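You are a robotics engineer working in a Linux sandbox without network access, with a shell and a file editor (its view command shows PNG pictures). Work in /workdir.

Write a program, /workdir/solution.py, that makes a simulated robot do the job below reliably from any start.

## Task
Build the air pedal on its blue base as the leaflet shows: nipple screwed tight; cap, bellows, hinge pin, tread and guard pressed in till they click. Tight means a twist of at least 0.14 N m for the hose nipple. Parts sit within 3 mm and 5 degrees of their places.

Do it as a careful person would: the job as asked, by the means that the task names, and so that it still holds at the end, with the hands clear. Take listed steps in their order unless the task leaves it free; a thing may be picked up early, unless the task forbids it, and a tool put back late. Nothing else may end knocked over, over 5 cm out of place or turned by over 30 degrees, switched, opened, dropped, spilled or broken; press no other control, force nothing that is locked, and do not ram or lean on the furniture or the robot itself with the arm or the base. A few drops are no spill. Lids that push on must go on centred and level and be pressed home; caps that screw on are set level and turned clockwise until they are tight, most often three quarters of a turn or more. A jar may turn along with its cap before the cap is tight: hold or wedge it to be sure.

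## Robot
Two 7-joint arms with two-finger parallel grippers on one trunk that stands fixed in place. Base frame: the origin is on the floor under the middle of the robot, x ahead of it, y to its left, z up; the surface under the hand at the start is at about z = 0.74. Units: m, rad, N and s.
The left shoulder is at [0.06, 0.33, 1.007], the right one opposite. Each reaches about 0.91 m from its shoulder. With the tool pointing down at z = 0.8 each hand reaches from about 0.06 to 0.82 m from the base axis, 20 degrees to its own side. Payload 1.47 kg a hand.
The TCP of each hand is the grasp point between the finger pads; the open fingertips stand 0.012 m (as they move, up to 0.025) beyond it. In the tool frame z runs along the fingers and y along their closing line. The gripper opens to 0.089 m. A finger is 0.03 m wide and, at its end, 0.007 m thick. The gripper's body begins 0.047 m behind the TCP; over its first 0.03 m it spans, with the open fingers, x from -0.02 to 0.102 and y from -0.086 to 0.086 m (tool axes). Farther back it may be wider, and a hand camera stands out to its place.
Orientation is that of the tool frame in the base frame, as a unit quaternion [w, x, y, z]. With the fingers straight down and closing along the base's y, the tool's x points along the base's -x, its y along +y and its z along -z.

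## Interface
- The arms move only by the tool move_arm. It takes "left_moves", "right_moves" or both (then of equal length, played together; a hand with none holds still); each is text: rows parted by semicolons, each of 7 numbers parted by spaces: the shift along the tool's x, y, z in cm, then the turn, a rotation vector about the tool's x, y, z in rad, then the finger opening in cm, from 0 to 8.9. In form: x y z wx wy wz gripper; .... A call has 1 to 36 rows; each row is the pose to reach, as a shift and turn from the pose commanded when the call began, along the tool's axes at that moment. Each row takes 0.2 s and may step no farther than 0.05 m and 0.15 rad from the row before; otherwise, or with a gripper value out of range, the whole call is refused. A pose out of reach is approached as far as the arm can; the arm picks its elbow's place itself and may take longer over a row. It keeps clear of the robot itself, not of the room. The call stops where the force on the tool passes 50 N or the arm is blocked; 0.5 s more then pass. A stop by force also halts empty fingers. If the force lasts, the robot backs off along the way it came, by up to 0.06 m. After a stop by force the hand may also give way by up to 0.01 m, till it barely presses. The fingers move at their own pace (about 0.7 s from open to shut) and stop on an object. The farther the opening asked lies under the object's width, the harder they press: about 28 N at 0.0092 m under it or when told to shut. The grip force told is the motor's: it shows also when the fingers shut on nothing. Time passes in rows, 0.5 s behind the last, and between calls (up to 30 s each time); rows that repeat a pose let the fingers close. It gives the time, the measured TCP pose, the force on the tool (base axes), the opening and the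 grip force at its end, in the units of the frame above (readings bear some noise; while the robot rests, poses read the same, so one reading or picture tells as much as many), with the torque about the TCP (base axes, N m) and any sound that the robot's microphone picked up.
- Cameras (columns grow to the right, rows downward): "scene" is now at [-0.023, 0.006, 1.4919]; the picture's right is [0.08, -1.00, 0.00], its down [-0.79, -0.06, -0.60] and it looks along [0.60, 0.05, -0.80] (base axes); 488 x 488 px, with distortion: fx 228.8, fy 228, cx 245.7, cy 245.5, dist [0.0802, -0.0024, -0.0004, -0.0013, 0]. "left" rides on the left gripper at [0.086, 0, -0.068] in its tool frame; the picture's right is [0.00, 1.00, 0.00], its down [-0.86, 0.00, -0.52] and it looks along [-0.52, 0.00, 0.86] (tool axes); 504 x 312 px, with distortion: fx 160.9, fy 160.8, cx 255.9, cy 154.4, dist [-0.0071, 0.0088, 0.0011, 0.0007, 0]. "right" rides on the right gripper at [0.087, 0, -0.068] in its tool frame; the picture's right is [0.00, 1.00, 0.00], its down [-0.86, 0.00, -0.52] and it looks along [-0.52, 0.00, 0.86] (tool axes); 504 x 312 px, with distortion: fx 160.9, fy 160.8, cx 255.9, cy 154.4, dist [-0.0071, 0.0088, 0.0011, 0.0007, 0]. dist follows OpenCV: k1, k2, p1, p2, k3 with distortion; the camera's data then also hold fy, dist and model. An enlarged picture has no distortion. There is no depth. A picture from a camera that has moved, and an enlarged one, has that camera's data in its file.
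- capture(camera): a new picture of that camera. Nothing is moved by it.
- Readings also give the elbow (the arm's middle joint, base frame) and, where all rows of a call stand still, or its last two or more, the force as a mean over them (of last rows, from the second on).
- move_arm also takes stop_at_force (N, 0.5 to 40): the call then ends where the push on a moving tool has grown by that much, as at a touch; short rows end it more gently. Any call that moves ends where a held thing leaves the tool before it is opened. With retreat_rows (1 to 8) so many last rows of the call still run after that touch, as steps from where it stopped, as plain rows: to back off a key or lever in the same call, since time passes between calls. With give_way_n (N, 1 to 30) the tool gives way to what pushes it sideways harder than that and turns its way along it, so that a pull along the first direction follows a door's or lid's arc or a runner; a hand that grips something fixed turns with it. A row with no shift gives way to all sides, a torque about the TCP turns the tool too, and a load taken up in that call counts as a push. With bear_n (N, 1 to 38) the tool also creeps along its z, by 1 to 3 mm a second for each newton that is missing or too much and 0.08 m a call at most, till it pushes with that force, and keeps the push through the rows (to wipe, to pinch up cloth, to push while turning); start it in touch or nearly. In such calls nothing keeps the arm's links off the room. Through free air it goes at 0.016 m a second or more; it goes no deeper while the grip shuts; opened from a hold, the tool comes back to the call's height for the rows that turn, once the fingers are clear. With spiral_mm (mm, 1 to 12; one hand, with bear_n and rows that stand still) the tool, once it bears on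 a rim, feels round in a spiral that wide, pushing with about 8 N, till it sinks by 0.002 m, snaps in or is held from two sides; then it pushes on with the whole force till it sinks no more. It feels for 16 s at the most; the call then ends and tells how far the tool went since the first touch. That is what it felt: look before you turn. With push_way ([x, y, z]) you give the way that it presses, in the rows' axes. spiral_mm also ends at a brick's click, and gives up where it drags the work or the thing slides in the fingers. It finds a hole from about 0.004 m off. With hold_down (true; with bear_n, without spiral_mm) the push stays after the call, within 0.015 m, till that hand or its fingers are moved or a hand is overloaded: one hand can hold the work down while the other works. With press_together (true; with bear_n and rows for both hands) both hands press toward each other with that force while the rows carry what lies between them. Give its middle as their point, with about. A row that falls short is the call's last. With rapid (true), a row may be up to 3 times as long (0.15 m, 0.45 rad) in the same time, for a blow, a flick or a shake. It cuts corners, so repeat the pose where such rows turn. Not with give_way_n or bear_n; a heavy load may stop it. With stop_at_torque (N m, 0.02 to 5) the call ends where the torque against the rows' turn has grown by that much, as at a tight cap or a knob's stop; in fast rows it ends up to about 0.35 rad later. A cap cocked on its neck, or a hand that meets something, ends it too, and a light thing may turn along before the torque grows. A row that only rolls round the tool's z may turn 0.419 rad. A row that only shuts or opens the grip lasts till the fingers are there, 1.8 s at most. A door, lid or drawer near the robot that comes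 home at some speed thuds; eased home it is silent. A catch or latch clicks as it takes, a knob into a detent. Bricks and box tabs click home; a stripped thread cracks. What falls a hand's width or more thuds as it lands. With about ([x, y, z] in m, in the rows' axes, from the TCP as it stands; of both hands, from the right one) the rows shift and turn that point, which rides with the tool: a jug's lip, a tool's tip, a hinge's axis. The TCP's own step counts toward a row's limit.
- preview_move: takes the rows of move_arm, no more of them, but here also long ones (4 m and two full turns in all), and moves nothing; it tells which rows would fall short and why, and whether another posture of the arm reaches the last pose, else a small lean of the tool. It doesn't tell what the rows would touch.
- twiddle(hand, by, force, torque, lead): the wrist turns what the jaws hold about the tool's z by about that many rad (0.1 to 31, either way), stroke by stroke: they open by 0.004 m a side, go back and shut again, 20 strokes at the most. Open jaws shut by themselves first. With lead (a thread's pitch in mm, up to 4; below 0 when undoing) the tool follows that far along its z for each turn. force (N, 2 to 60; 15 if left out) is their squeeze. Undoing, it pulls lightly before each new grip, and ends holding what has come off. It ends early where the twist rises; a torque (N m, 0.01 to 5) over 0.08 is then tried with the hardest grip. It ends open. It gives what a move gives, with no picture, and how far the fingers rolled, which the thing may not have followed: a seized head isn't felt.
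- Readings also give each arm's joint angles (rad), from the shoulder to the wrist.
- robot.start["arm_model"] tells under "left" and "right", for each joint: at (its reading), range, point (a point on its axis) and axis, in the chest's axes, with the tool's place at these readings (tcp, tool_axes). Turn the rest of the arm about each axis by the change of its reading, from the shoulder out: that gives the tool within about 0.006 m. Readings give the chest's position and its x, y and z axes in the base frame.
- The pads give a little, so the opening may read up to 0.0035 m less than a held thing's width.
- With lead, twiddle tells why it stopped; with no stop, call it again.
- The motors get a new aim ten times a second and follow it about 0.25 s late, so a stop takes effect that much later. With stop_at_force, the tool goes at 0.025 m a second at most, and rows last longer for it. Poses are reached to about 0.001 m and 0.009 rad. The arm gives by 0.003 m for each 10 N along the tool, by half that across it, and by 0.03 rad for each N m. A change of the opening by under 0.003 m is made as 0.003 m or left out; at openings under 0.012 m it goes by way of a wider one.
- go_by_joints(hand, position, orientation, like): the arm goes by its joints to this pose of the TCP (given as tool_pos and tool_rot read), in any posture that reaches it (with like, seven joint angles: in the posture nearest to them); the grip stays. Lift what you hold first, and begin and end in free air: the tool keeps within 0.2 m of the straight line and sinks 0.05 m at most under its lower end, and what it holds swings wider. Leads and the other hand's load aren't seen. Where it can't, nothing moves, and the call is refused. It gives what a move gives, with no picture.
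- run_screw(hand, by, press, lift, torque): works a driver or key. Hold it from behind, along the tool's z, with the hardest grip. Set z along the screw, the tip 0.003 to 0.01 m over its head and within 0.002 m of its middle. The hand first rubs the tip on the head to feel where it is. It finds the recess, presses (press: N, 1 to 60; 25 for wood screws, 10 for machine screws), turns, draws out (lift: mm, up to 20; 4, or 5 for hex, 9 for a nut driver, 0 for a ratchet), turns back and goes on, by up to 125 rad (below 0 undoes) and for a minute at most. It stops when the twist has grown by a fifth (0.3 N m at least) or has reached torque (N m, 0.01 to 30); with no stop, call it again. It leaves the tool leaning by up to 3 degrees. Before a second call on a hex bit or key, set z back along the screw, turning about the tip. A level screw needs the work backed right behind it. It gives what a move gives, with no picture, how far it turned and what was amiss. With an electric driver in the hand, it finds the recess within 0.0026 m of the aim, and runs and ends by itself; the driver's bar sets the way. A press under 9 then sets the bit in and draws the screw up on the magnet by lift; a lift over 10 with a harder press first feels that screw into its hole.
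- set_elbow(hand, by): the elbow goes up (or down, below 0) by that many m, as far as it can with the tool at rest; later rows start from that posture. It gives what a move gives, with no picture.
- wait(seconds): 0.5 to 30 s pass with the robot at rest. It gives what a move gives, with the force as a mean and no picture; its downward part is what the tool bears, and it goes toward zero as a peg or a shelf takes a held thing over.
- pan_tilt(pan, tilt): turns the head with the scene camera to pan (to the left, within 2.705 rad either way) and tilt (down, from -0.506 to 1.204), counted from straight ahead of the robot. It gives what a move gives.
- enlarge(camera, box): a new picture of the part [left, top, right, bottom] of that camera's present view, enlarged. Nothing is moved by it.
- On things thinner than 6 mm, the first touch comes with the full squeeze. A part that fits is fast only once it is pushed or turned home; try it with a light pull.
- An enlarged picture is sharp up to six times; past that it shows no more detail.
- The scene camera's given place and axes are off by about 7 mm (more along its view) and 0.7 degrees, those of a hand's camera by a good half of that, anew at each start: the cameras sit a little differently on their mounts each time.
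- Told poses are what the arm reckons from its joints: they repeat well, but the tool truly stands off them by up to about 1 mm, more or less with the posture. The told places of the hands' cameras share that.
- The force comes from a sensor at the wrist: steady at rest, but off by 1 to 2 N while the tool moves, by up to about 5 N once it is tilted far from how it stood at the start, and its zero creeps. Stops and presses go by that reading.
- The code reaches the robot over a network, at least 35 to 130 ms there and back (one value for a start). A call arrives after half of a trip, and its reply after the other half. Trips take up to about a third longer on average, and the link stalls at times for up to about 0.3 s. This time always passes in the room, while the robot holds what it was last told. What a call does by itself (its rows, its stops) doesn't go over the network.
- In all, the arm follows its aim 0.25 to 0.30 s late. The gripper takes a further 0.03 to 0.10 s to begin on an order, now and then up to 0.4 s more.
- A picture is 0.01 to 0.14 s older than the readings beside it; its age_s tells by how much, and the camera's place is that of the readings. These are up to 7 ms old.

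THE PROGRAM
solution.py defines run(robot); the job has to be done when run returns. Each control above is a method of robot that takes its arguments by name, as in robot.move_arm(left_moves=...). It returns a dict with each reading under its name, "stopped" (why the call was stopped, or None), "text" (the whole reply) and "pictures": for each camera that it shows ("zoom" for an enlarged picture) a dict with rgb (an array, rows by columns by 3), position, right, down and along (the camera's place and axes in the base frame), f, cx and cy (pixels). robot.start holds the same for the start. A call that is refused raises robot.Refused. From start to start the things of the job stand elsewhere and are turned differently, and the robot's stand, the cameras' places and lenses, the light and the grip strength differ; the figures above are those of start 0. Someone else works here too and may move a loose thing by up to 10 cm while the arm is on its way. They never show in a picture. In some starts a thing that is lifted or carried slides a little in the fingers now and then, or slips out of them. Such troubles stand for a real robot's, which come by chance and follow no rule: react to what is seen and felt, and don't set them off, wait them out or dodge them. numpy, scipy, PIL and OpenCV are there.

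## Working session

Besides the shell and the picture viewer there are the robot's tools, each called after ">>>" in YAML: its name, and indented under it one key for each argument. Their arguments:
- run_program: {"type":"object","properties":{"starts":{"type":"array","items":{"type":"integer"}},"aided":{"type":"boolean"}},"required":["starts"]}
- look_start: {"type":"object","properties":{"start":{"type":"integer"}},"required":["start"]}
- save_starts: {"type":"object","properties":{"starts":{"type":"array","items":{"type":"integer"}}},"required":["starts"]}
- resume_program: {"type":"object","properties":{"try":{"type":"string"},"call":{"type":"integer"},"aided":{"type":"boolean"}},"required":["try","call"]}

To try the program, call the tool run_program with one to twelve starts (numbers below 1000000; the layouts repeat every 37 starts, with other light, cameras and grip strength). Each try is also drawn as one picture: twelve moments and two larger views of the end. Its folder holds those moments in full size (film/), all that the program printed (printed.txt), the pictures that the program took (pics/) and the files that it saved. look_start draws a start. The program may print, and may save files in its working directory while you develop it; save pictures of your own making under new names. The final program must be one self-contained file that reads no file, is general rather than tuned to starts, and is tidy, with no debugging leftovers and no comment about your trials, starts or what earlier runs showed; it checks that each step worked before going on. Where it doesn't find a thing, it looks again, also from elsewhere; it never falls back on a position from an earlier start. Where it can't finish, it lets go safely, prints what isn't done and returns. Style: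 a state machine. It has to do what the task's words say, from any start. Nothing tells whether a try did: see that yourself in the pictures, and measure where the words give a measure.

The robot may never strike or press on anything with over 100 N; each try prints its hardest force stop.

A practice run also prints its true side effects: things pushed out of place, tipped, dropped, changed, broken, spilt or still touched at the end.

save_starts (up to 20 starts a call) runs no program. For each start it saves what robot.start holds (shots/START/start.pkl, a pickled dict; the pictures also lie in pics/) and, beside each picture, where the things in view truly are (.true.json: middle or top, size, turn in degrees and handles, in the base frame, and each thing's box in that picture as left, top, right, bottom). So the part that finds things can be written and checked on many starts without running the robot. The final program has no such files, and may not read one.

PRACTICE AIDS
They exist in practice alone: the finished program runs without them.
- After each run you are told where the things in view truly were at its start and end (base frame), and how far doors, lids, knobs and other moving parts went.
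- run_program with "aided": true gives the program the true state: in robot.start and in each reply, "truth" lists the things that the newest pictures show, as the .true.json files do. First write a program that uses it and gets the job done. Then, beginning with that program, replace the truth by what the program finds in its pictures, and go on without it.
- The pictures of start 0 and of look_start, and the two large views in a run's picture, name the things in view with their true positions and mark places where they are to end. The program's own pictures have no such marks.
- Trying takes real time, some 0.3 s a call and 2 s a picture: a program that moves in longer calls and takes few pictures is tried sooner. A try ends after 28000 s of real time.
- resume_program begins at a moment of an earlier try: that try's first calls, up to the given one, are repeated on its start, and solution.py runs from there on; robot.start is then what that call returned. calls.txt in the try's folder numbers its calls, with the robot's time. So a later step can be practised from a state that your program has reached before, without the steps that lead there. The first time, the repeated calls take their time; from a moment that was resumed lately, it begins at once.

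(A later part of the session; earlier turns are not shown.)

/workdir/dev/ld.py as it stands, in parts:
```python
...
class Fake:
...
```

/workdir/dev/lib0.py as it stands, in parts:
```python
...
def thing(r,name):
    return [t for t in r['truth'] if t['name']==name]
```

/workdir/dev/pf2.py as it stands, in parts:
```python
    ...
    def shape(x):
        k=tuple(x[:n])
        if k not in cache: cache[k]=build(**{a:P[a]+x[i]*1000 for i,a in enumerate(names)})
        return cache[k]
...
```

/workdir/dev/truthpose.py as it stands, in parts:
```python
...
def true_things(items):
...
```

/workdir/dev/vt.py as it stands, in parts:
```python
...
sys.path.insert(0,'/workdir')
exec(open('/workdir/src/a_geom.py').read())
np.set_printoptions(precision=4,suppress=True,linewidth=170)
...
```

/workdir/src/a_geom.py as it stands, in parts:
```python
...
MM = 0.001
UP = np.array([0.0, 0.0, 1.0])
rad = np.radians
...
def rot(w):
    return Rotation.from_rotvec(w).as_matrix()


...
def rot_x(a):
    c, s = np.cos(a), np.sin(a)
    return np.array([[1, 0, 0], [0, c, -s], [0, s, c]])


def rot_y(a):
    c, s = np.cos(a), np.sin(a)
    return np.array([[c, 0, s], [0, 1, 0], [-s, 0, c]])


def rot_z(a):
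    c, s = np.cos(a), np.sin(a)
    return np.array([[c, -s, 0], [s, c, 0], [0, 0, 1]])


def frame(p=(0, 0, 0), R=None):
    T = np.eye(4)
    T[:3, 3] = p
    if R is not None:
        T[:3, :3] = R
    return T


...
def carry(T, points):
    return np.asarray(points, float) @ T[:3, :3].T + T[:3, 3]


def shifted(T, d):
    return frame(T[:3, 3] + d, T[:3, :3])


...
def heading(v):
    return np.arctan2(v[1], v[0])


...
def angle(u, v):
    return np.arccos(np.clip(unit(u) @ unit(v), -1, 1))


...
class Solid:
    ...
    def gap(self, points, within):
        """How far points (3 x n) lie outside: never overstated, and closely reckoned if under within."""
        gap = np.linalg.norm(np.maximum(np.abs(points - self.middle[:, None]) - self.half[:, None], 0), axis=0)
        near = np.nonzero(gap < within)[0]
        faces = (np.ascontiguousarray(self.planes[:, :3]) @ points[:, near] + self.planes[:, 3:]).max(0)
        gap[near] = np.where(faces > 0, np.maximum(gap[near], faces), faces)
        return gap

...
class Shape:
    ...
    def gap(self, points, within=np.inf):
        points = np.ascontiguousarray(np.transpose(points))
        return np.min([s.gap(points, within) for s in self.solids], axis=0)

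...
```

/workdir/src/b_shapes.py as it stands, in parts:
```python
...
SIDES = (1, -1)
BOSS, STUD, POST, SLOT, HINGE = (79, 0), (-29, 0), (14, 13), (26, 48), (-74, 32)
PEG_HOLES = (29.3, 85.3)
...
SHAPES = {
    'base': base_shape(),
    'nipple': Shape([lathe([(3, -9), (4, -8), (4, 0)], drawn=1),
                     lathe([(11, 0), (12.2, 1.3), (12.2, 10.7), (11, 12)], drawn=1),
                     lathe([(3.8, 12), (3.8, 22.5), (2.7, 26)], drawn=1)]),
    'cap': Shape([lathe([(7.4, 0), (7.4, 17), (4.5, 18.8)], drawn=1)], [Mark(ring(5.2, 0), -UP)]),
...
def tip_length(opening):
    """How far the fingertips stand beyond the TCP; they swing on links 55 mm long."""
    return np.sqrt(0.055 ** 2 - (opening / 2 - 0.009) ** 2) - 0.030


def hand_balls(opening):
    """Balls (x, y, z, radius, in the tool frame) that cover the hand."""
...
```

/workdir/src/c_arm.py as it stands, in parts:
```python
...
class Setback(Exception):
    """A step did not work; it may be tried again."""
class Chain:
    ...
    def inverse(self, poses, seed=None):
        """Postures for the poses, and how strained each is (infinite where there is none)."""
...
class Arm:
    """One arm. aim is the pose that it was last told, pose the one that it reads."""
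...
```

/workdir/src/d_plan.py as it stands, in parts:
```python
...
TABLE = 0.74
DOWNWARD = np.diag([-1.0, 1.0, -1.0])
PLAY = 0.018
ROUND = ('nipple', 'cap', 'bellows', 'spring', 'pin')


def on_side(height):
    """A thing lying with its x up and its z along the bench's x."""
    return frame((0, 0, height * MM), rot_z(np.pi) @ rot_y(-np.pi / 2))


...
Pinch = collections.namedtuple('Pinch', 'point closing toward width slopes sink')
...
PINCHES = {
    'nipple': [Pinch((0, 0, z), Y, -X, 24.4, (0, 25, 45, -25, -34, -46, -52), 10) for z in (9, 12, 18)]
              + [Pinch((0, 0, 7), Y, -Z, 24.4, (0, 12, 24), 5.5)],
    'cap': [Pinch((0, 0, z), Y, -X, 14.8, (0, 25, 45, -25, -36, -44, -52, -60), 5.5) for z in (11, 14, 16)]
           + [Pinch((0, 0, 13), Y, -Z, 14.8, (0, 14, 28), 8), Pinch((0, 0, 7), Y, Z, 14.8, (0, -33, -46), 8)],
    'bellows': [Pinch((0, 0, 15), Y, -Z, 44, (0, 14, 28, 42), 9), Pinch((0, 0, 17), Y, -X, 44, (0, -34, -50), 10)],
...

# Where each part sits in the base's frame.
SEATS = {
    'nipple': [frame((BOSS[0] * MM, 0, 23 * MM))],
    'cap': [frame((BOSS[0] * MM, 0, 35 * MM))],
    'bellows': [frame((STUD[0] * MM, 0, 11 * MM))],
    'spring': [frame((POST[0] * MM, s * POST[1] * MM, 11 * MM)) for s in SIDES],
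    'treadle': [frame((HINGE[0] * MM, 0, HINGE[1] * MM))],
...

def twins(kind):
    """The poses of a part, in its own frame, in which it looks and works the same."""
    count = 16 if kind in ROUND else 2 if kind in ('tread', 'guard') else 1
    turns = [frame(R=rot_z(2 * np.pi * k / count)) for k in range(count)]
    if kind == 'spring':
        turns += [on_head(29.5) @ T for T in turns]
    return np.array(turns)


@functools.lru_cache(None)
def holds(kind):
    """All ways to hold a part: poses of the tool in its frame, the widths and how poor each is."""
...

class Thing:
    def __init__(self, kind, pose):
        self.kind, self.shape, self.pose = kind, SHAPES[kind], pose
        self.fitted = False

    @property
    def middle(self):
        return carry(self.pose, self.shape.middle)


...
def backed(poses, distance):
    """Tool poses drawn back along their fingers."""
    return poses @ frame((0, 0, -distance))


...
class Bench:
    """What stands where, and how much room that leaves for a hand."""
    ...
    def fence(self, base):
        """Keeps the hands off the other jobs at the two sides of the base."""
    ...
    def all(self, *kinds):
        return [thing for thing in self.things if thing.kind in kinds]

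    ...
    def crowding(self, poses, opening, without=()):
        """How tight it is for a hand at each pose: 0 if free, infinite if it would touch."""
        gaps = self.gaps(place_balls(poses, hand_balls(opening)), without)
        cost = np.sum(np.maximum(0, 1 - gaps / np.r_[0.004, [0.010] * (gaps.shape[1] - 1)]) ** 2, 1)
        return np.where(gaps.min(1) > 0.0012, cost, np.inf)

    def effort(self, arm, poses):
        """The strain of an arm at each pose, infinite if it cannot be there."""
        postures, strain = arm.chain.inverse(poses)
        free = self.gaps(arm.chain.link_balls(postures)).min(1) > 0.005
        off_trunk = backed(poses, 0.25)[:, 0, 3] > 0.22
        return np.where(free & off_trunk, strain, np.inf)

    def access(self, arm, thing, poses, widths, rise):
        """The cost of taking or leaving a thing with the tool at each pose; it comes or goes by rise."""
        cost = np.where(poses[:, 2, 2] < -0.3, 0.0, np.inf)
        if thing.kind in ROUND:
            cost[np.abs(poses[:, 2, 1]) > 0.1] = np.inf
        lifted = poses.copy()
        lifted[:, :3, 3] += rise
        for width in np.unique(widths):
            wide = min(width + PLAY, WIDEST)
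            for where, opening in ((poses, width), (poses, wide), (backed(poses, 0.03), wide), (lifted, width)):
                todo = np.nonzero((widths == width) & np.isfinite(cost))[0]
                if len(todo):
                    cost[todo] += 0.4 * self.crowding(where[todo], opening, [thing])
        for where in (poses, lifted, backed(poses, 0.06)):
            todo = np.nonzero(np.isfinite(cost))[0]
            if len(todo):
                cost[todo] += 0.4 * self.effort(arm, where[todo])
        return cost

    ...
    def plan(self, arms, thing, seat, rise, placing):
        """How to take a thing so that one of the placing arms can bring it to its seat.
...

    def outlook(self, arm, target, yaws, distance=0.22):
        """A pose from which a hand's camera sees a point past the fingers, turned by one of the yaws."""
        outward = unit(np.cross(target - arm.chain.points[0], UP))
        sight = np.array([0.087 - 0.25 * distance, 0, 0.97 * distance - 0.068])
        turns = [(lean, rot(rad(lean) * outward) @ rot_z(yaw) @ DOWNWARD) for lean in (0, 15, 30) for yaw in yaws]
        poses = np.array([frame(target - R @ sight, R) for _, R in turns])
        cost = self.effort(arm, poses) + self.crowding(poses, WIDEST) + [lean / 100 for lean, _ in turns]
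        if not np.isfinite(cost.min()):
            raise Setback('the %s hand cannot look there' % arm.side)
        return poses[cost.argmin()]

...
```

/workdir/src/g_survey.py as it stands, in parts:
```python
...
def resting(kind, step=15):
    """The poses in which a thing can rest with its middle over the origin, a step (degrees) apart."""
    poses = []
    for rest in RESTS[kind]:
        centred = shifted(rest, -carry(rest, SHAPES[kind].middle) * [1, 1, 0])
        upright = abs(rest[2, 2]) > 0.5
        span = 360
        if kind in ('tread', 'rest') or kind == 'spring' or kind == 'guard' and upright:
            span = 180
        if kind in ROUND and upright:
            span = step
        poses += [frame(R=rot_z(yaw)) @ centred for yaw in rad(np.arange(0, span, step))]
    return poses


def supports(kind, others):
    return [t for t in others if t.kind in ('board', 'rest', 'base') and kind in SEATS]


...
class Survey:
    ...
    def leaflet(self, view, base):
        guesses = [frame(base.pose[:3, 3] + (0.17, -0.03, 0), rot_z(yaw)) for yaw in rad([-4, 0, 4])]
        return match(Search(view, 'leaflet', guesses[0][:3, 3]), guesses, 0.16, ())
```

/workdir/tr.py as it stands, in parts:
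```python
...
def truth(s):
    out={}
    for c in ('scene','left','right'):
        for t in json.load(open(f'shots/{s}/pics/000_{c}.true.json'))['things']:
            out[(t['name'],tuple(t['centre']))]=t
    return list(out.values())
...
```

```bash
cd /workdir; python3 - <<'E'
p='src/d_plan.py'; s=open(p).read()
i=s.index("# Where each part sits in the base's frame."); j=s.index("def twins")
s=s[:i]+'''# The steps of the leaflet. A part goes to its seat (in the base's frame) along way. It is free till it is
# within clear of the seat, goes on by itself to within hang, and is then fastened (mm).
Step = collections.namedtuple('Step', 'kind seat way clear hang fasten')
STEPS = [
    Step('nipple', frame((BOSS[0] * MM, 0, 23 * MM)), -Z, 9, 4, 'screw'),
    Step('cap', frame((BOSS[0] * MM, 0, 35 * MM)), -Z, 14, 1.3, 'press'),
    Step('bellows', frame((STUD[0] * MM, 0, 11 * MM)), -Z, 9, 1.3, 'press'),
    Step('spring', frame((POST[0] * MM, POST[1] * MM, 11 * MM)), -Z, 16, 0, None),
    Step('spring', frame((POST[0] * MM, -POST[1] * MM, 11 * MM)), -Z, 16, 0, None),
    Step('treadle', frame((HINGE[0] * MM, 0, HINGE[1] * MM)), -Z, 28, 0, None),
    Step('pin', frame((HINGE[0] * MM, -38 * MM, HINGE[1] * MM), rot_z(-np.pi / 2) @ on_side(0)[:3, :3]), Y, 78.4, 1.3, 'push'),
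    Step('tread', frame(((HINGE[0] + np.mean(PEG_HOLES)) * MM, 0, 40.7 * MM)), -Z, 3, 1.3, 'press'),
    Step('guard', frame((SLOT[0] * MM, 0, 11 * MM)), -Z, 14, 1.3, 'press'),
]
PARTS = {step.kind for step in STEPS}


'''+s[j:]
s=s.replace("""            for where, opening in ((poses, width), (poses, wide), (backed(poses, 0.03), wide), (lifted, width)):
""","""            for where, opening in ((poses, width), (poses, wide), (backed(poses, 0.025), wide), (lifted, width),
                                   ((poses + lifted) / 2, width), (backed(poses, HOVER), wide)):
""")
s=s.replace("for where in (poses, lifted, backed(poses, 0.06)):","for where in (poses, lifted, backed(poses, HOVER)):")
s=s.replace("PLAY = 0.018\n","PLAY = 0.018\nHOVER = 0.065\n")
s=s.replace('''    def outlook(self''','''    def tips_at(self, arms, thing, point, opening, turns):
        """The arm and the pose that best bring the fingertips' lowest edge to a point on a thing."""
        edges = [(14.5 * MM * -np.sign(np.round(R[2, 0], 3)), 0, tip_length(opening)) for R in turns]
        poses = np.array([frame(point - R @ edge, R) for R, edge in zip(turns, edges)])
        cost = 3 * (1 + poses[:, 2, 2]) + self.crowding(poses, opening, [thing])
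        cost += self.crowding(poses + frame(0.03 * UP) - frame(), opening)
        found = []
        for rank, arm in enumerate(arms):
            total = cost + 0.3 * rank + 0.5 * sum(self.effort(arm, poses + frame(dz * UP) - frame()) for dz in (-0.03, 0.03))
            found.append((total.min(), rank, arm, poses[total.argmin()]))
        if not np.isfinite(min(found)[0]):
            raise Setback('no fingertip can get to the ' + thing.kind)
        return min(found)[2:]

    def stroke(self, arms, thing, seat):
        """The arm, and the poses of one clockwise stroke, that best turn a part on its seat."""
        yaws, found = rad(np.arange(540, -180, -10)), []
        for (rank, arm), slope in itertools.product(enumerate(arms), (0, 12, -12, 24, -24, 36, -36, 46, -46)):
            hold = pinch_pose(KNURL, rad(slope), 1)
            poses = np.array([seat @ frame(R=rot_z(yaw)) @ hold for yaw in yaws[:36]])
            postures = arm.chain.inverse(poses)[0]
            cost = self.effort(arm, poses) + self.effort(arm, backed(poses, 0.05))
            cost += self.crowding(poses, KNURL.width * MM + 0.012, [thing, *self.all('base')])
            cost[~np.isfinite(self.crowding(shifted_all(poses, 0.001 * UP), KNURL.width * MM + 0.012, [thing]))] = np.inf
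            cost[np.abs(postures - np.roll(postures, 1, 0)).max(1) > 0.6] = np.inf
            for first, count in itertools.product(range(36), range(6, 17)):
                run = np.arange(first, first + count) % 36
                found.append((cost[run].mean() / 2 + cost[run].max() / 4 + 16 / count + abs(slope) / 60 + 0.2 * rank,
                              len(found), arm, poses[run]))
        if not np.isfinite(min(found)[0]):
            raise Setback('no hand can turn the ' + thing.kind)
        return min(found)[2:]

    def outlook(self''')
i=s.index("@functools.lru_cache(None)\ndef holds"); j=s.index("class Thing")
s=s[:i]+'''def pinch_pose(pinch, slope, side):
    """The tool's pose in the frame of a part that it pinches."""
    y, z = side * pinch.closing, rot(slope * pinch.closing) @ pinch.toward
    R = np.stack([np.cross(y, z), y, z], 1)
    lean = abs(slope)
    across = (14.5 - pinch.sink * np.sin(lean)) * min(1, lean / rad(25))
    depth = (pinch.sink - (14.5 - across) * np.sin(lean)) / np.cos(lean)
    on_pad = np.array([across * np.sign(R[:, 0] @ pinch.toward), 0, tip_length(pinch.width * MM) / MM - depth])
    return frame((pinch.point - R @ on_pad) * MM, R)


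@functools.lru_cache(None)
def holds(kind):
    """All ways to hold a part: poses of the tool in its frame, the widths and how poor each is."""
    found = []
    for rank, pinch in enumerate(PINCHES[kind]):
        balls = hand_balls(pinch.width * MM + PLAY)
        for slope, side in itertools.product(rad(pinch.slopes), SIDES):
            pose = pinch_pose(pinch, slope, side)
            if kind == 'pin' and pose[2, 0] < 0:
                continue
            if (SHAPES[kind].gap(carry(pose, balls[:, :3])) > balls[:, 3] + 0.002).all():
                found.append((pose, pinch.width * MM, 0.04 * rank + 0.5 * abs(slope)))
    return [np.array(column) for column in zip(*found)]


'''+s[j:]
s=s.replace("\n# The steps of the leaflet.","KNURL = Pinch((0, 0, 7), Y, -Z, 24.4, (), 5)\n\n# The steps of the leaflet.")
s=s.replace("poses + frame(0.03 * UP) - frame()","shifted(poses, 0.03 * UP)").replace("poses + frame(dz * UP) - frame()","shifted(poses, dz * UP)").replace("shifted_all(","shifted(")
s=s.replace("""        lifted = poses.copy()
        lifted[:, :3, 3] += rise
""","""        lifted = shifted(poses, rise)
""").replace("((poses + lifted) / 2, width)","(shifted(poses, rise / 2), width)")
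open(p,'w').write(s)
p='src/a_geom.py'; s=open(p).read()
s=s.replace("""    return frame(T[:3, 3] + d, T[:3, :3])
""","""    T = T.copy()
    T[..., :3, 3] += d
    return T
""")
open(p,'w').write(s)
p='src/g_survey.py'; s=open(p).read(); s=s.replace("kind in SEATS","kind in PARTS"); open(p,'w').write(s)
E
sed -i 's/kind in SEATS/kind in PARTS/' dev/sv.py
cat > dev/planall.py <<'E'
exec(open('/workdir/dev/ld.py').read())
BASES={11:(0.644,0.05),18:(0.694,0.05),25:(0.644,0.0),30:(0.644,-0.05)}
def world(s):
    it=truth(s); th=true_things(it)
    if not any(t.kind=='base' for t in th): th.append(Thing('base',frame((*BASES[s],TABLE))))
    b=Bench(); b.things=th; base=[t for t in th if t.kind=='base'][0]; b.fence(base)
    L=[t for t in it if t['name']=='leaflet']
    if L: R=rot_z(rad(L[0]['yaw']+90)); th.append(Thing('leaflet',frame(np.array([*L[0]['centre'][:2],TABLE])-R@[0.095,0,0],R)))
    else: print('no leaflet')
    return b,base
def desc(T):
    return 'tilt %3d yaw %4d cam%s'%(np.degrees(angle(T[:3,2],-UP)),np.degrees(heading(-T[:3,0])),'^' if T[2,0]>0.01 else 'v')
PRESSES=[rot_z(rad(y))@rot_y(rad(l))@DOWNWARD for y in range(0,360,20) for l in (0,15,-15,30,-30)]
if __name__=='__main__':
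  for s in map(int,sys.argv[1:]):
    r=Fake(s); arms=[Arm(r,'left'),Arm(r,'right')]; b,base=world(s); out=[]; t0=time.time()
    for st in STEPS:
        kind=st.kind; c=[t for t in b.all(kind) if not t.fitted]
        if not c: out.append(kind+'?'); continue
        t=c[0]; seat=base.pose@st.seat; rel=shifted(seat,-st.way*(st.hang+1)*MM); rise=-st.way*max(0.04,(st.clear+6)*MM); pl=arms if kind!='pin' else arms[1:]
        try:
            p=b.plan(arms,t,rel,rise,pl)
            o='%s %s%.1f'%(kind[:3]+kind[6:7],p.arm.side[0],p.cost)
            if p.stopover is not None:
                t.pose=p.stopover; p=b.plan(arms,t,rel,rise,pl); o+='>%s%.1f%s'%(p.arm.side[0],p.cost,'!' if p.stopover is not None else '')
        except Setback as e: o=kind+' NONE'
        t.pose=seat; t.fitted=True
        try:
            if st.fasten=='screw': a,ps=b.stroke(arms,t,seat); o+=' s%s%d/%d'%(a.side[0],len(ps)*10-10,np.degrees(angle(ps[0][:3,2],-UP)))
            if st.fasten=='press': a,T=b.tips_at(arms,t,carry(seat,[0,0,t.shape.corners[:,2].max()+0.002]),0.006,PRESSES); o+=' p%d'%np.degrees(angle(T[:3,2],-UP)+0.01) if T[2,2]>-0.99 else ''
            if st.fasten=='push': a,T=b.tips_at(arms[:1],base,carry(base.pose,np.array([-74,37,28])*MM),0.011,[rot_x(rad(-l))@rot_z(rad(y))@DOWNWARD for l in (20,30) for y in (90,-90)]); o+=' b'+desc(T)[5:]
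        except Setback as e: o+=' NOFAST'
        out.append(o)
    print(s,'%.0fs'%(time.time()-t0),'|'.join(out),flush=True)
E
(python3 dev/planall.py $(seq 0 2 36) > /tmp/p0.txt &  python3 dev/planall.py $(seq 1 2 36) > /tmp/p1.txt; wait); cat /tmp/p0.txt /tmp/p1.txt | sort -n | sed 's/  */ /g; s/ yaw//'
```

```text
0 11s nip l0.8 sl150/0|cap l1.2|bels l0.0|spr l0.3|spr l0.7|tree l0.2|pin r0.5 NOFAST|tre l0.4|gua l0.7
no leaflet
no leaflet
no leaflet
no leaflet
no leaflet
no leaflet
no leaflet
no leaflet
no leaflet
no leaflet
no leaflet
no leaflet
no leaflet
no leaflet
no leaflet
no leaflet
no leaflet
no leaflet
no leaflet
no leaflet
no leaflet
no leaflet
no leaflet
no leaflet
no leaflet
no leaflet
no leaflet
no leaflet
no leaflet
no leaflet
no leaflet
no leaflet
no leaflet
no leaflet
no leaflet
no leaflet
1 18s nip l0.9 sl150/0|cap NONE|bels l0.0|spr r1.4>l0.3|spr l0.7|tree l0.0|pin r0.5 NOFAST|tre l0.3|gua l1.5>l0.1
2 11s nip r0.8 sr110/36|cap r1.1 p30|bels r0.0 p15|spr r0.3|spr l0.7|tree l0.2|pin r0.1 NOFAST|tre r0.3 p15|guard NONE p30
3 13s nipple NONE sl150/12|cap r1.1 p15|bels l0.0|spr r0.3|spr l0.7|tree l0.0|pin r0.5 NOFAST|tre l0.3|guard NONE
4 11s nip r0.8 sr150/12|cap r1.8>l0.9 p15|bels r0.0 p15|spr r0.4|spr r0.7|tree r0.1|pin r0.5 NOFAST|tre l0.7 p15|gua l0.9 p15
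5 10s nip r0.9 sr150/0|cap r1.3 p15|bels l0.0|spr l0.3|spr l0.7|tree l0.0|pin r0.5 NOFAST|tre l0.3|gua l0.9
6 11s nip l0.8 sr130/12|cap l1.1 p15|bels l0.0|spr l0.3|spr l0.7|tree l0.0|pin r0.0 NOFAST|tre r1.4|gua l0.6 p15
7 13s nip r1.4>l0.8 sr150/0|cap r1.3 p15|bels l0.0|spr r0.3|spr r0.7|tree l0.0|pin r0.5 NOFAST|tre l0.8|gua l0.6
8 10s nip r0.8 sl120/36|cap r1.1 p30|bels l0.0|spr r0.8|spr l0.7|tree l0.2|pin r0.1 NOFAST|tre l0.3|gua l0.6 p15
9 12s nip r0.8 sl150/0|cap l1.1|bels l0.1|spr r0.3|spr l0.7|tree l0.2|pin r0.5 NOFAST|tre l0.3|gua r0.9
10 20s nipple NONE sr110/36|cap r1.7>l0.9 p30|bels l0.2 p15|spr r0.3|spr r1.1|tree l0.9>r0.0|pin r0.5 NOFAST|tre l0.7 p15|gua l0.7 p30
11 12s nip r0.8 sl130/12|cap r1.1 p15|bels l0.0|spr r0.4|spr l0.7|tree l0.0|pin r0.1 NOFAST|tre l0.3|gua l0.8
12 15s nipple NONE sl130/24|cap r1.9>r1.0 p15|bels l0.0|spr r0.3|spr l0.7|tree l0.0|pin r0.5 NOFAST|tre l0.7|gua l0.6 p15
13 13s nip r0.9 sr150/0|cap l1.7>l0.9 p15|bels r0.2|spr l0.3|spr r0.7|tree l0.0|pin r0.0 NOFAST|tre l0.3|gua l0.7
14 12s nip r1.4>l0.8 sr150/0|cap r1.1 p15|bels l0.0|spr l0.3|spr l0.7|tree l0.0|pin r0.5 NOFAST|tre l0.5|gua l0.6
15 14s nip l0.9 sr150/0|cap r1.7>l0.9 p15|bels l0.0|spr r0.3|spr l0.7|tree l0.0|pin r0.5 NOFAST|tre l0.5|guard NONE
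16 16s nipple NONE sl130/12|cap r2.0>l0.9 p15|bels l0.3|spr l0.3|spr l0.7|tree r0.1|pin r0.5 NOFAST|tre l0.3|guard NONE
17 11s nip r0.8 sl150/0|cap l1.1|bels l0.0|spr l0.3|spr l0.7|tree l0.0|pin r0.5 NOFAST|tre l1.0|guard NONE
18 15s nipple NONE sl120/36|cap r1.7>l0.9 p30|bels l0.0|spr r0.4|spr l0.7|tree l0.0|pin r0.8 NOFAST|tre l0.3|gua l0.8 p15
19 11s nipple NONE sl130/12|cap l1.1 p15|bels l0.0|spr r0.3|spr l0.7|tree l0.0|pin r0.5 NOFAST|tre l0.4|gua l0.7
20 12s nip r0.8 sl110/24|cap r1.8>l0.9 p15|bels l0.0|spr l0.3|spr l0.7|tree l0.0|pin r0.5 NOFAST|tre l0.3|gua l0.6 p15
21 17s nip r0.8 sr150/0|cap r1.8>l0.9 p15|bels l0.0|spr r0.3|spr r0.7|tree l0.0|pin r0.5 NOFAST|tread NONE|gua l0.2 p15
22 10s nip r0.9 sl150/0|cap r1.2|bels r0.0|spr l0.3|spr l0.7|tree l0.0|pin r0.5 NOFAST|tre l0.5|gua l0.7
23 15s nip l0.8 sr150/0|cap r1.2 p15|bels l0.0|spr l0.3|spr r0.7|tree l0.0|pin r0.5 NOFAST|tre l0.7|guard NONE
24 13s nip r0.9 sr130/12|cap r1.3 p15|bels l0.0|spr r0.3|spr l0.7|tree l0.2|pin r0.5 NOFAST|tre l0.3|gua l0.9 p15
25 17s nip r1.4>l0.7 sl130/24|cap l1.7 p15|bels l0.1|spr l0.3|spr l0.7|tree l0.0|pin r0.1 NOFAST|tre l0.3|guard NONE p15
26 15s nip r0.9 sr150/0|cap r1.7 p15|bels l0.0|spr l0.3|spr l0.7|tree l0.0|pin r0.5 NOFAST|tre l0.7|guard NONE
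27 13s nip r1.4>l0.8 sr150/0|cap l1.4 p15|bels l0.0|spr r0.3|spr r0.7|tree l0.1|pin r0.5 NOFAST|tre l0.3|gua l0.7
28 10s nip l0.8 sl150/0|cap l1.1|bels l0.0|spr l0.3|spr l0.7|tree l0.4|pin r0.5 NOFAST|tre l0.3|gua l0.8
29 12s nip l0.8 sr150/0|cap r1.8>l0.9 p15|bels l0.0|spr l0.3|spr l0.7|tree l0.0|pin r0.5 NOFAST|tre l0.4|gua l0.6
30 15s nip r0.8 sr130/12|cap r1.7>l0.9 p15|bels l0.0|spr l0.3|spr r0.7|tree l0.1|pin r0.0 NOFAST|tread NONE|gua l0.7 p15
31 11s nip l0.8 sl110/36|cap l1.1 p30|bels l0.0|spr r0.4|spr r1.4>l0.7|tree l0.8|pin r0.0 NOFAST|tre l0.4 p15|gua l0.6 p15
32 12s nip l0.8 sr130/12|cap r1.8>l0.9 p15|bels l0.0|spr r0.3|spr l0.7|tree l0.0|pin r0.5 NOFAST|tre l0.6|gua l0.7 p15
33 11s nipple NONE sl150/0|cap l1.2|bels l0.0|spr r0.4|spr l0.7|tree l0.2|pin r0.5 NOFAST|tre r0.5|gua l1.5
34 11s nip l0.8 sl150/0|cap NONE|bels l0.1|spr l0.3|spr l0.7|tree l0.0|pin r0.5 NOFAST|tre l0.7|gua l1.0
35 13s nip r1.0 sl130/12|cap r1.8>l0.9 p15|bels l0.0|spr r0.3|spr l0.7|tree l0.1|pin r0.5 NOFAST|tre l0.4|gua l0.8
36 13s nipple NONE sl150/0|cap r1.1|bels l0.0|spr r0.3|spr l0.7|tree l0.1|pin r0.5 NOFAST|tre l0.4|guard NONE
```

```bash
cd /workdir; ls; wc -l src/*; cat dev/mk.sh; cat src/a_geom.py
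```

```text
dev
pics
runs
shots
solution.py
src
start0
tr.py
tr2.py
  319 src/a_geom.py
  107 src/b_shapes.py
  148 src/c_arm.py
  351 src/d_plan.py
   31 src/e_camera.py
  181 src/f_sight.py
  107 src/g_survey.py
 1244 total
#!/bin/bash
cat /workdir/src/[a-y]_*.py "$@" > /workdir/solution.py
import collections
import functools
import itertools

import cv2
import numpy as np
from scipy.spatial import ConvexHull
from scipy.spatial.transform import Rotation

MM = 0.001
UP = np.array([0.0, 0.0, 1.0])
rad = np.radians


# ----------------------------------------------------------------------------
# Rigid motions (4 x 4 matrices) and convex solids
# ----------------------------------------------------------------------------

def rot(w):
    return Rotation.from_rotvec(w).as_matrix()


def rotvec(R):
    return Rotation.from_matrix(R).as_rotvec()


def rot_x(a):
    c, s = np.cos(a), np.sin(a)
    return np.array([[1, 0, 0], [0, c, -s], [0, s, c]])


def rot_y(a):
    c, s = np.cos(a), np.sin(a)
    return np.array([[c, 0, s], [0, 1, 0], [-s, 0, c]])


def rot_z(a):
    c, s = np.cos(a), np.sin(a)
    return np.array([[c, -s, 0], [s, c, 0], [0, 0, 1]])


def frame(p=(0, 0, 0), R=None):
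    T = np.eye(4)
    T[:3, 3] = p
    if R is not None:
        T[:3, :3] = R
    return T


def inv(T):
    return frame(-T[:3, :3].T @ T[:3, 3], T[:3, :3].T)


def carry(T, points):
    return np.asarray(points, float) @ T[:3, :3].T + T[:3, 3]


def shifted(T, d):
    T = T.copy()
    T[..., :3, 3] += d
    return T


def turned(T, w, centre):
    """T turned by the rotation vector w about a point, both in the outer frame."""
    R = rot(w)
    return frame(centre + R @ (T[:3, 3] - centre), R @ T[:3, :3])


def unit(v):
    v = np.asarray(v, float)
    return v / (np.linalg.norm(v, axis=-1, keepdims=True) + 1e-12)


def heading(v):
    return np.arctan2(v[1], v[0])


def wrap(a):
    return (a + np.pi) % (2 * np.pi) - np.pi


def angle(u, v):
    return np.arccos(np.clip(unit(u) @ unit(v), -1, 1))


def swing(u, v):
    """The shortest rotation vector that takes direction u to direction v."""
    return unit(np.cross(u, v)) * angle(u, v)


class Solid:
    """A convex body given by its corners in mm. drawn: 2 all edges show, 1 its outline, 0 none."""

    def __init__(self, corners, drawn=2):
        self.corners = np.asarray(corners, float) * MM
        self.drawn = drawn
        hull = ConvexHull(self.corners)
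        eq = hull.equations
        self.planes = eq[np.unique(np.round(eq * [1, 1, 1, 100], 4) + 0.0, axis=0, return_index=True)[1]]
        i, k = np.nonzero(hull.neighbors > np.arange(len(eq))[:, None])
        j = hull.neighbors[i, k]
        bend = np.sum(eq[i, :3] * eq[j, :3], axis=1)
        i, j, k, bend = (a[bend < 0.9999] for a in (i, j, k, bend))
        self.edges = np.stack([hull.simplices[i, (k + 1) % 3], hull.simplices[i, (k + 2) % 3]], 1)
        self.sides = np.stack([eq[i, :3], eq[j, :3]], 1)
        self.sharp = bend < 0.85
        self.middle = (self.corners.min(0) + self.corners.max(0)) / 2
        self.half = self.corners.max(0) - self.middle
        self.radius = np.linalg.norm(self.corners - self.middle, axis=1).max()

    def gap(self, points, within):
        """How far points (3 x n) lie outside: never overstated, and closely reckoned if under within."""
        gap = np.linalg.norm(np.maximum(np.abs(points - self.middle[:, None]) - self.half[:, None], 0), axis=0)
        near = np.nonzero(gap < within)[0]
        faces = (np.ascontiguousarray(self.planes[:, :3]) @ points[:, near] + self.planes[:, 3:]).max(0)
        gap[near] = np.where(faces > 0, np.maximum(gap[near], faces), faces)
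        return gap

    def hides(self, points, eye, skin=0.00015):
        a = points @ self.planes[:, :3].T + self.planes[:, 3] + skin
        b = self.planes[:, :3] @ eye + self.planes[:, 3] + skin
        t = a / np.where(np.abs(a - b) < 1e-12, 1e-12, a - b)
        enter = np.where(a > 0, np.where(b > 0, 9.0, t), 0.0).max(1)
        leave = np.where((a <= 0) & (b > 0), t, 1.0).min(1)
        return enter < leave


class Mark:
    """A closed line (mm) on a face with the given normal, such as the rim of a hole."""

    def __init__(self, corners, normal):
        self.corners = np.asarray(corners, float) * MM
        n = len(self.corners)
        self.edges = np.stack([np.arange(n), (np.arange(n) + 1) % n], 1)
        self.normal = np.asarray(normal, float)


def ring(r, level, at=(0, 0), axis=2, n=32):
    t = (np.arange(n) + 0.5) * 2 * np.pi / n
    return np.insert(np.stack([at[0] + r * np.cos(t), at[1] + r * np.sin(t)], 1), axis, level, axis=1)


def lathe(profile, at=(0, 0), axis=2, n=32, drawn=2):
    return Solid(np.vstack([ring(r, level, at, axis, n) for r, level in profile]), drawn)


def prism(outline, low, high, axis=2, drawn=2):
    outline = np.asarray(outline, float)
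    return Solid(np.vstack([np.insert(outline, axis, level, axis=1) for level in (low, high)]), drawn)


def block(x, y, z, drawn=2):
    return Solid(list(itertools.product(x, y, z)), drawn)


def arc(at, r, start, end, n=6):
    t = rad(np.linspace(start, end, n))
    return np.stack([at[0] + r * np.cos(t), at[1] + r * np.sin(t)], 1)


class Shape:
    """A rigid thing: convex solids, and marks on their faces."""

    def __init__(self, solids, marks=()):
        self.solids, self.marks = list(solids), list(marks)
        self.corners = np.vstack([s.corners for s in self.solids + self.marks])
        self.middle = (self.corners.min(0) + self.corners.max(0)) / 2
        self.radius = np.linalg.norm(self.corners - self.middle, axis=1).max()

    def gap(self, points, within=np.inf):
        points = np.ascontiguousarray(np.transpose(points))
        return np.min([s.gap(points, within) for s in self.solids], axis=0)

    def hides(self, points, eye):
        hidden = np.zeros(len(points), bool)
        ray = unit(points - eye)
        for s in self.solids:
            near = ~hidden & (np.linalg.norm(np.cross(ray, s.middle - eye), axis=1) < s.radius)
            if near.any():
                hidden[near] = s.hides(points[near], eye)
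        return hidden

    def seen_edges(self, eye):
        """Corner pairs of the edges that face the eye, and for outline edges their outward side."""
        pairs, outward, first = [], [], 0
        for s in self.solids:
            if s.drawn:
                ray = unit(eye - s.corners[s.edges[:, 0]])
                facing = np.einsum('eij,ej->ei', s.sides, ray)
                outline = (facing[:, 0] > 0) != (facing[:, 1] > 0)
                keep = outline | ((facing > 0.05).all(1) & s.sharp & (s.drawn == 2))
                pairs.append(s.edges[keep] + first)
                outward.append((s.sides.sum(1) * outline[:, None])[keep])
            first += len(s.corners)
        for m in self.marks:
            if unit(eye - m.corners.mean(0)) @ m.normal > 0.2:
                pairs.append(m.edges + first)
                outward.append(np.zeros((len(m.edges), 3)))
            first += len(m.corners)
        return np.vstack(pairs), np.vstack(outward)


# ----------------------------------------------------------------------------
# Pictures
# ----------------------------------------------------------------------------

class View:
    """A picture with its camera. mount: the camera's error in its own axes (shift, turn)."""

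    def __init__(self, data, mount=None):
        self.rgb = np.asarray(data['rgb'])
        self.height, self.width = self.rgb.shape[:2]
        axes = np.array([data['right'], data['down'], data['along']], float).T
        u, _, vt = np.linalg.svd(axes)
        self.told = frame(data['position'], u @ vt)
        self.f = float(data['f'])
        self.centre = np.array([data['cx'], data['cy']], float)
        self.hand = None
        self.remount(np.zeros(6) if mount is None else mount)
        self.smooth = cv2.GaussianBlur(self.rgb.astype(np.float32), (0, 0), 0.8)

    def remount(self, mount):
        self.pose = self.told @ frame(mount[:3], rot(mount[3:6]))
        self.eye = self.pose[:3, 3]

    def depth(self, points):
        return (np.asarray(points) - self.eye) @ self.pose[:3, 2]

    def project(self, points):
        q = (np.asarray(points) - self.eye) @ self.pose[:3, :3]
        return q[..., :2] / np.maximum(q[..., 2:], 1e-3) * self.f + self.centre - 0.5

    def rays(self, pixels):
        xy = (np.asarray(pixels, float) + 0.5 - self.centre) / self.f
        return np.concatenate([xy, np.ones_like(xy[..., :1])], -1) @ self.pose[:3, :3].T

    def on_level(self, pixels, z):
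        d = self.rays(pixels)
        return self.eye + d * ((z - self.eye[2]) / np.minimum(d[..., 2:], -1e-3))

    def inside(self, pixels, margin=0):
        size = np.array([self.width, self.height])
        return ((pixels >= margin) & (pixels <= size - 1 - margin)).all(-1)

    def sample(self, image, pixels):
        p = np.asarray(pixels, np.float32)
        flat = p.reshape(len(p), -1, 2)
        out = cv2.remap(image, flat[..., 0], flat[..., 1], cv2.INTER_LINEAR, borderMode=cv2.BORDER_REPLICATE)
        return out.reshape(p.shape[:-1] + image.shape[2:])


class Outline:
    """Points along the edges of a shape that a view should show."""

    def __init__(self, view, shape, pose, covers=(), spacing=5.0):
        eye = carry(inv(pose), view.eye)
        pairs, outward = shape.seen_edges(eye)
        ends = view.project(carry(pose, shape.corners))[pairs]
        length = np.minimum(np.linalg.norm(ends[:, 1] - ends[:, 0], axis=1), 2000)
        total = np.cumsum(length)
        marks = np.arange(spacing / 2, total[-1], spacing)
        k = np.searchsorted(total, marks)
        self.pairs, self.share = pairs[k], (1 - (total[k] - marks) / length[k])[:, None]
        self.outward = outward[k]
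        along = unit(ends[k, 1] - ends[k, 0])
        self.normals = along[:, ::-1] * [1, -1]
        self.points = self.on(shape.corners)
        world = carry(pose, self.points)
        self.pixels = view.project(world)
        self.keep(view.inside(self.pixels, 4) & (view.depth(world) > 0.02))
        self.keep(~shape.hides(self.points, eye))
        for other, T in covers:
            back = inv(T)
            self.keep(~other.hides(carry(back @ pose, self.points), carry(back, view.eye)))
        beyond = view.project(carry(pose, self.points + 0.0002 * self.outward)) - self.pixels
        self.normals[np.sum(beyond * self.normals, 1) < 0] *= -1

    def on(self, corners):
        return corners[self.pairs[:, 0]] * (1 - self.share) + corners[self.pairs[:, 1]] * self.share

    def keep(self, which):
        for name in ('pairs', 'share', 'outward', 'normals', 'points', 'pixels'):
            setattr(self, name, getattr(self, name)[which])

    def search(self, view, reach):
        """Finds the nearest strong colour step across each point: sets found (pixels) and weight."""
        n = len(self.points)
        if n == 0:
            self.found, self.weight, self.offset = np.zeros((0, 2)), np.zeros(0), np.zeros(0)
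            return
        steps = np.arange(-int(np.ceil(reach)) - 2, int(np.ceil(reach)) + 3)
        along = self.normals[:, ::-1] * [1, -1]
        grid = (self.pixels[:, None, None] + steps[None, :, None, None] * self.normals[:, None, None]
                + np.array([-1.5, 0, 1.5])[None, None, :, None] * along[:, None, None])
        colour = view.sample(view.smooth, grid).mean(2)
        slope = np.linalg.norm(colour[:, 2:] - colour[:, :-2], axis=2) / 2
        mid = slope[:, 1:-1]
        peak = (mid >= slope[:, :-2]) & (mid >= slope[:, 2:])
        score = peak * np.sqrt(np.minimum(mid, 25)) * np.exp(-0.5 * (steps[2:-2] / (0.7 * reach)) ** 2)
        k, rows = score.argmax(1), np.arange(n)
        a, b, c = slope[rows, k], slope[rows, k + 1], slope[rows, k + 2]
        self.offset = steps[k + 2] + np.clip(0.5 * (a - c) / np.minimum(a - 2 * b + c, -1e-6), -0.5, 0.5)
        self.found = self.pixels + self.offset[:, None] * self.normals
        self.weight = np.clip((b - 2.5) / 8, 0, 1) * peak[rows, k]


def solve(residuals, x, weight, scale, spread, prior=None, rounds=3):
    """Robust Gauss-Newton with a Gaussian prior; returns the solution and its covariance."""
    x = np.array(x, float)
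    prior = np.zeros(len(x)) if prior is None else prior
    r = residuals(x)
    J = np.stack([(residuals(x + 1e-5 * e) - r) / 1e-5 for e in np.eye(len(x))], 1)
    step, stiff = np.zeros(len(x)), 1 / np.asarray(spread, float) ** 2
    for _ in range(rounds):
        w = weight / (1 + ((r + J @ step) / scale) ** 2) ** 2 / max(1.0, scale) ** 2
        H = J.T @ (J * w[:, None]) + np.diag(stiff)
        step = -np.linalg.solve(H, J.T @ (w * r) + stiff * (x - prior))
    return x + step, np.linalg.inv(H)
```

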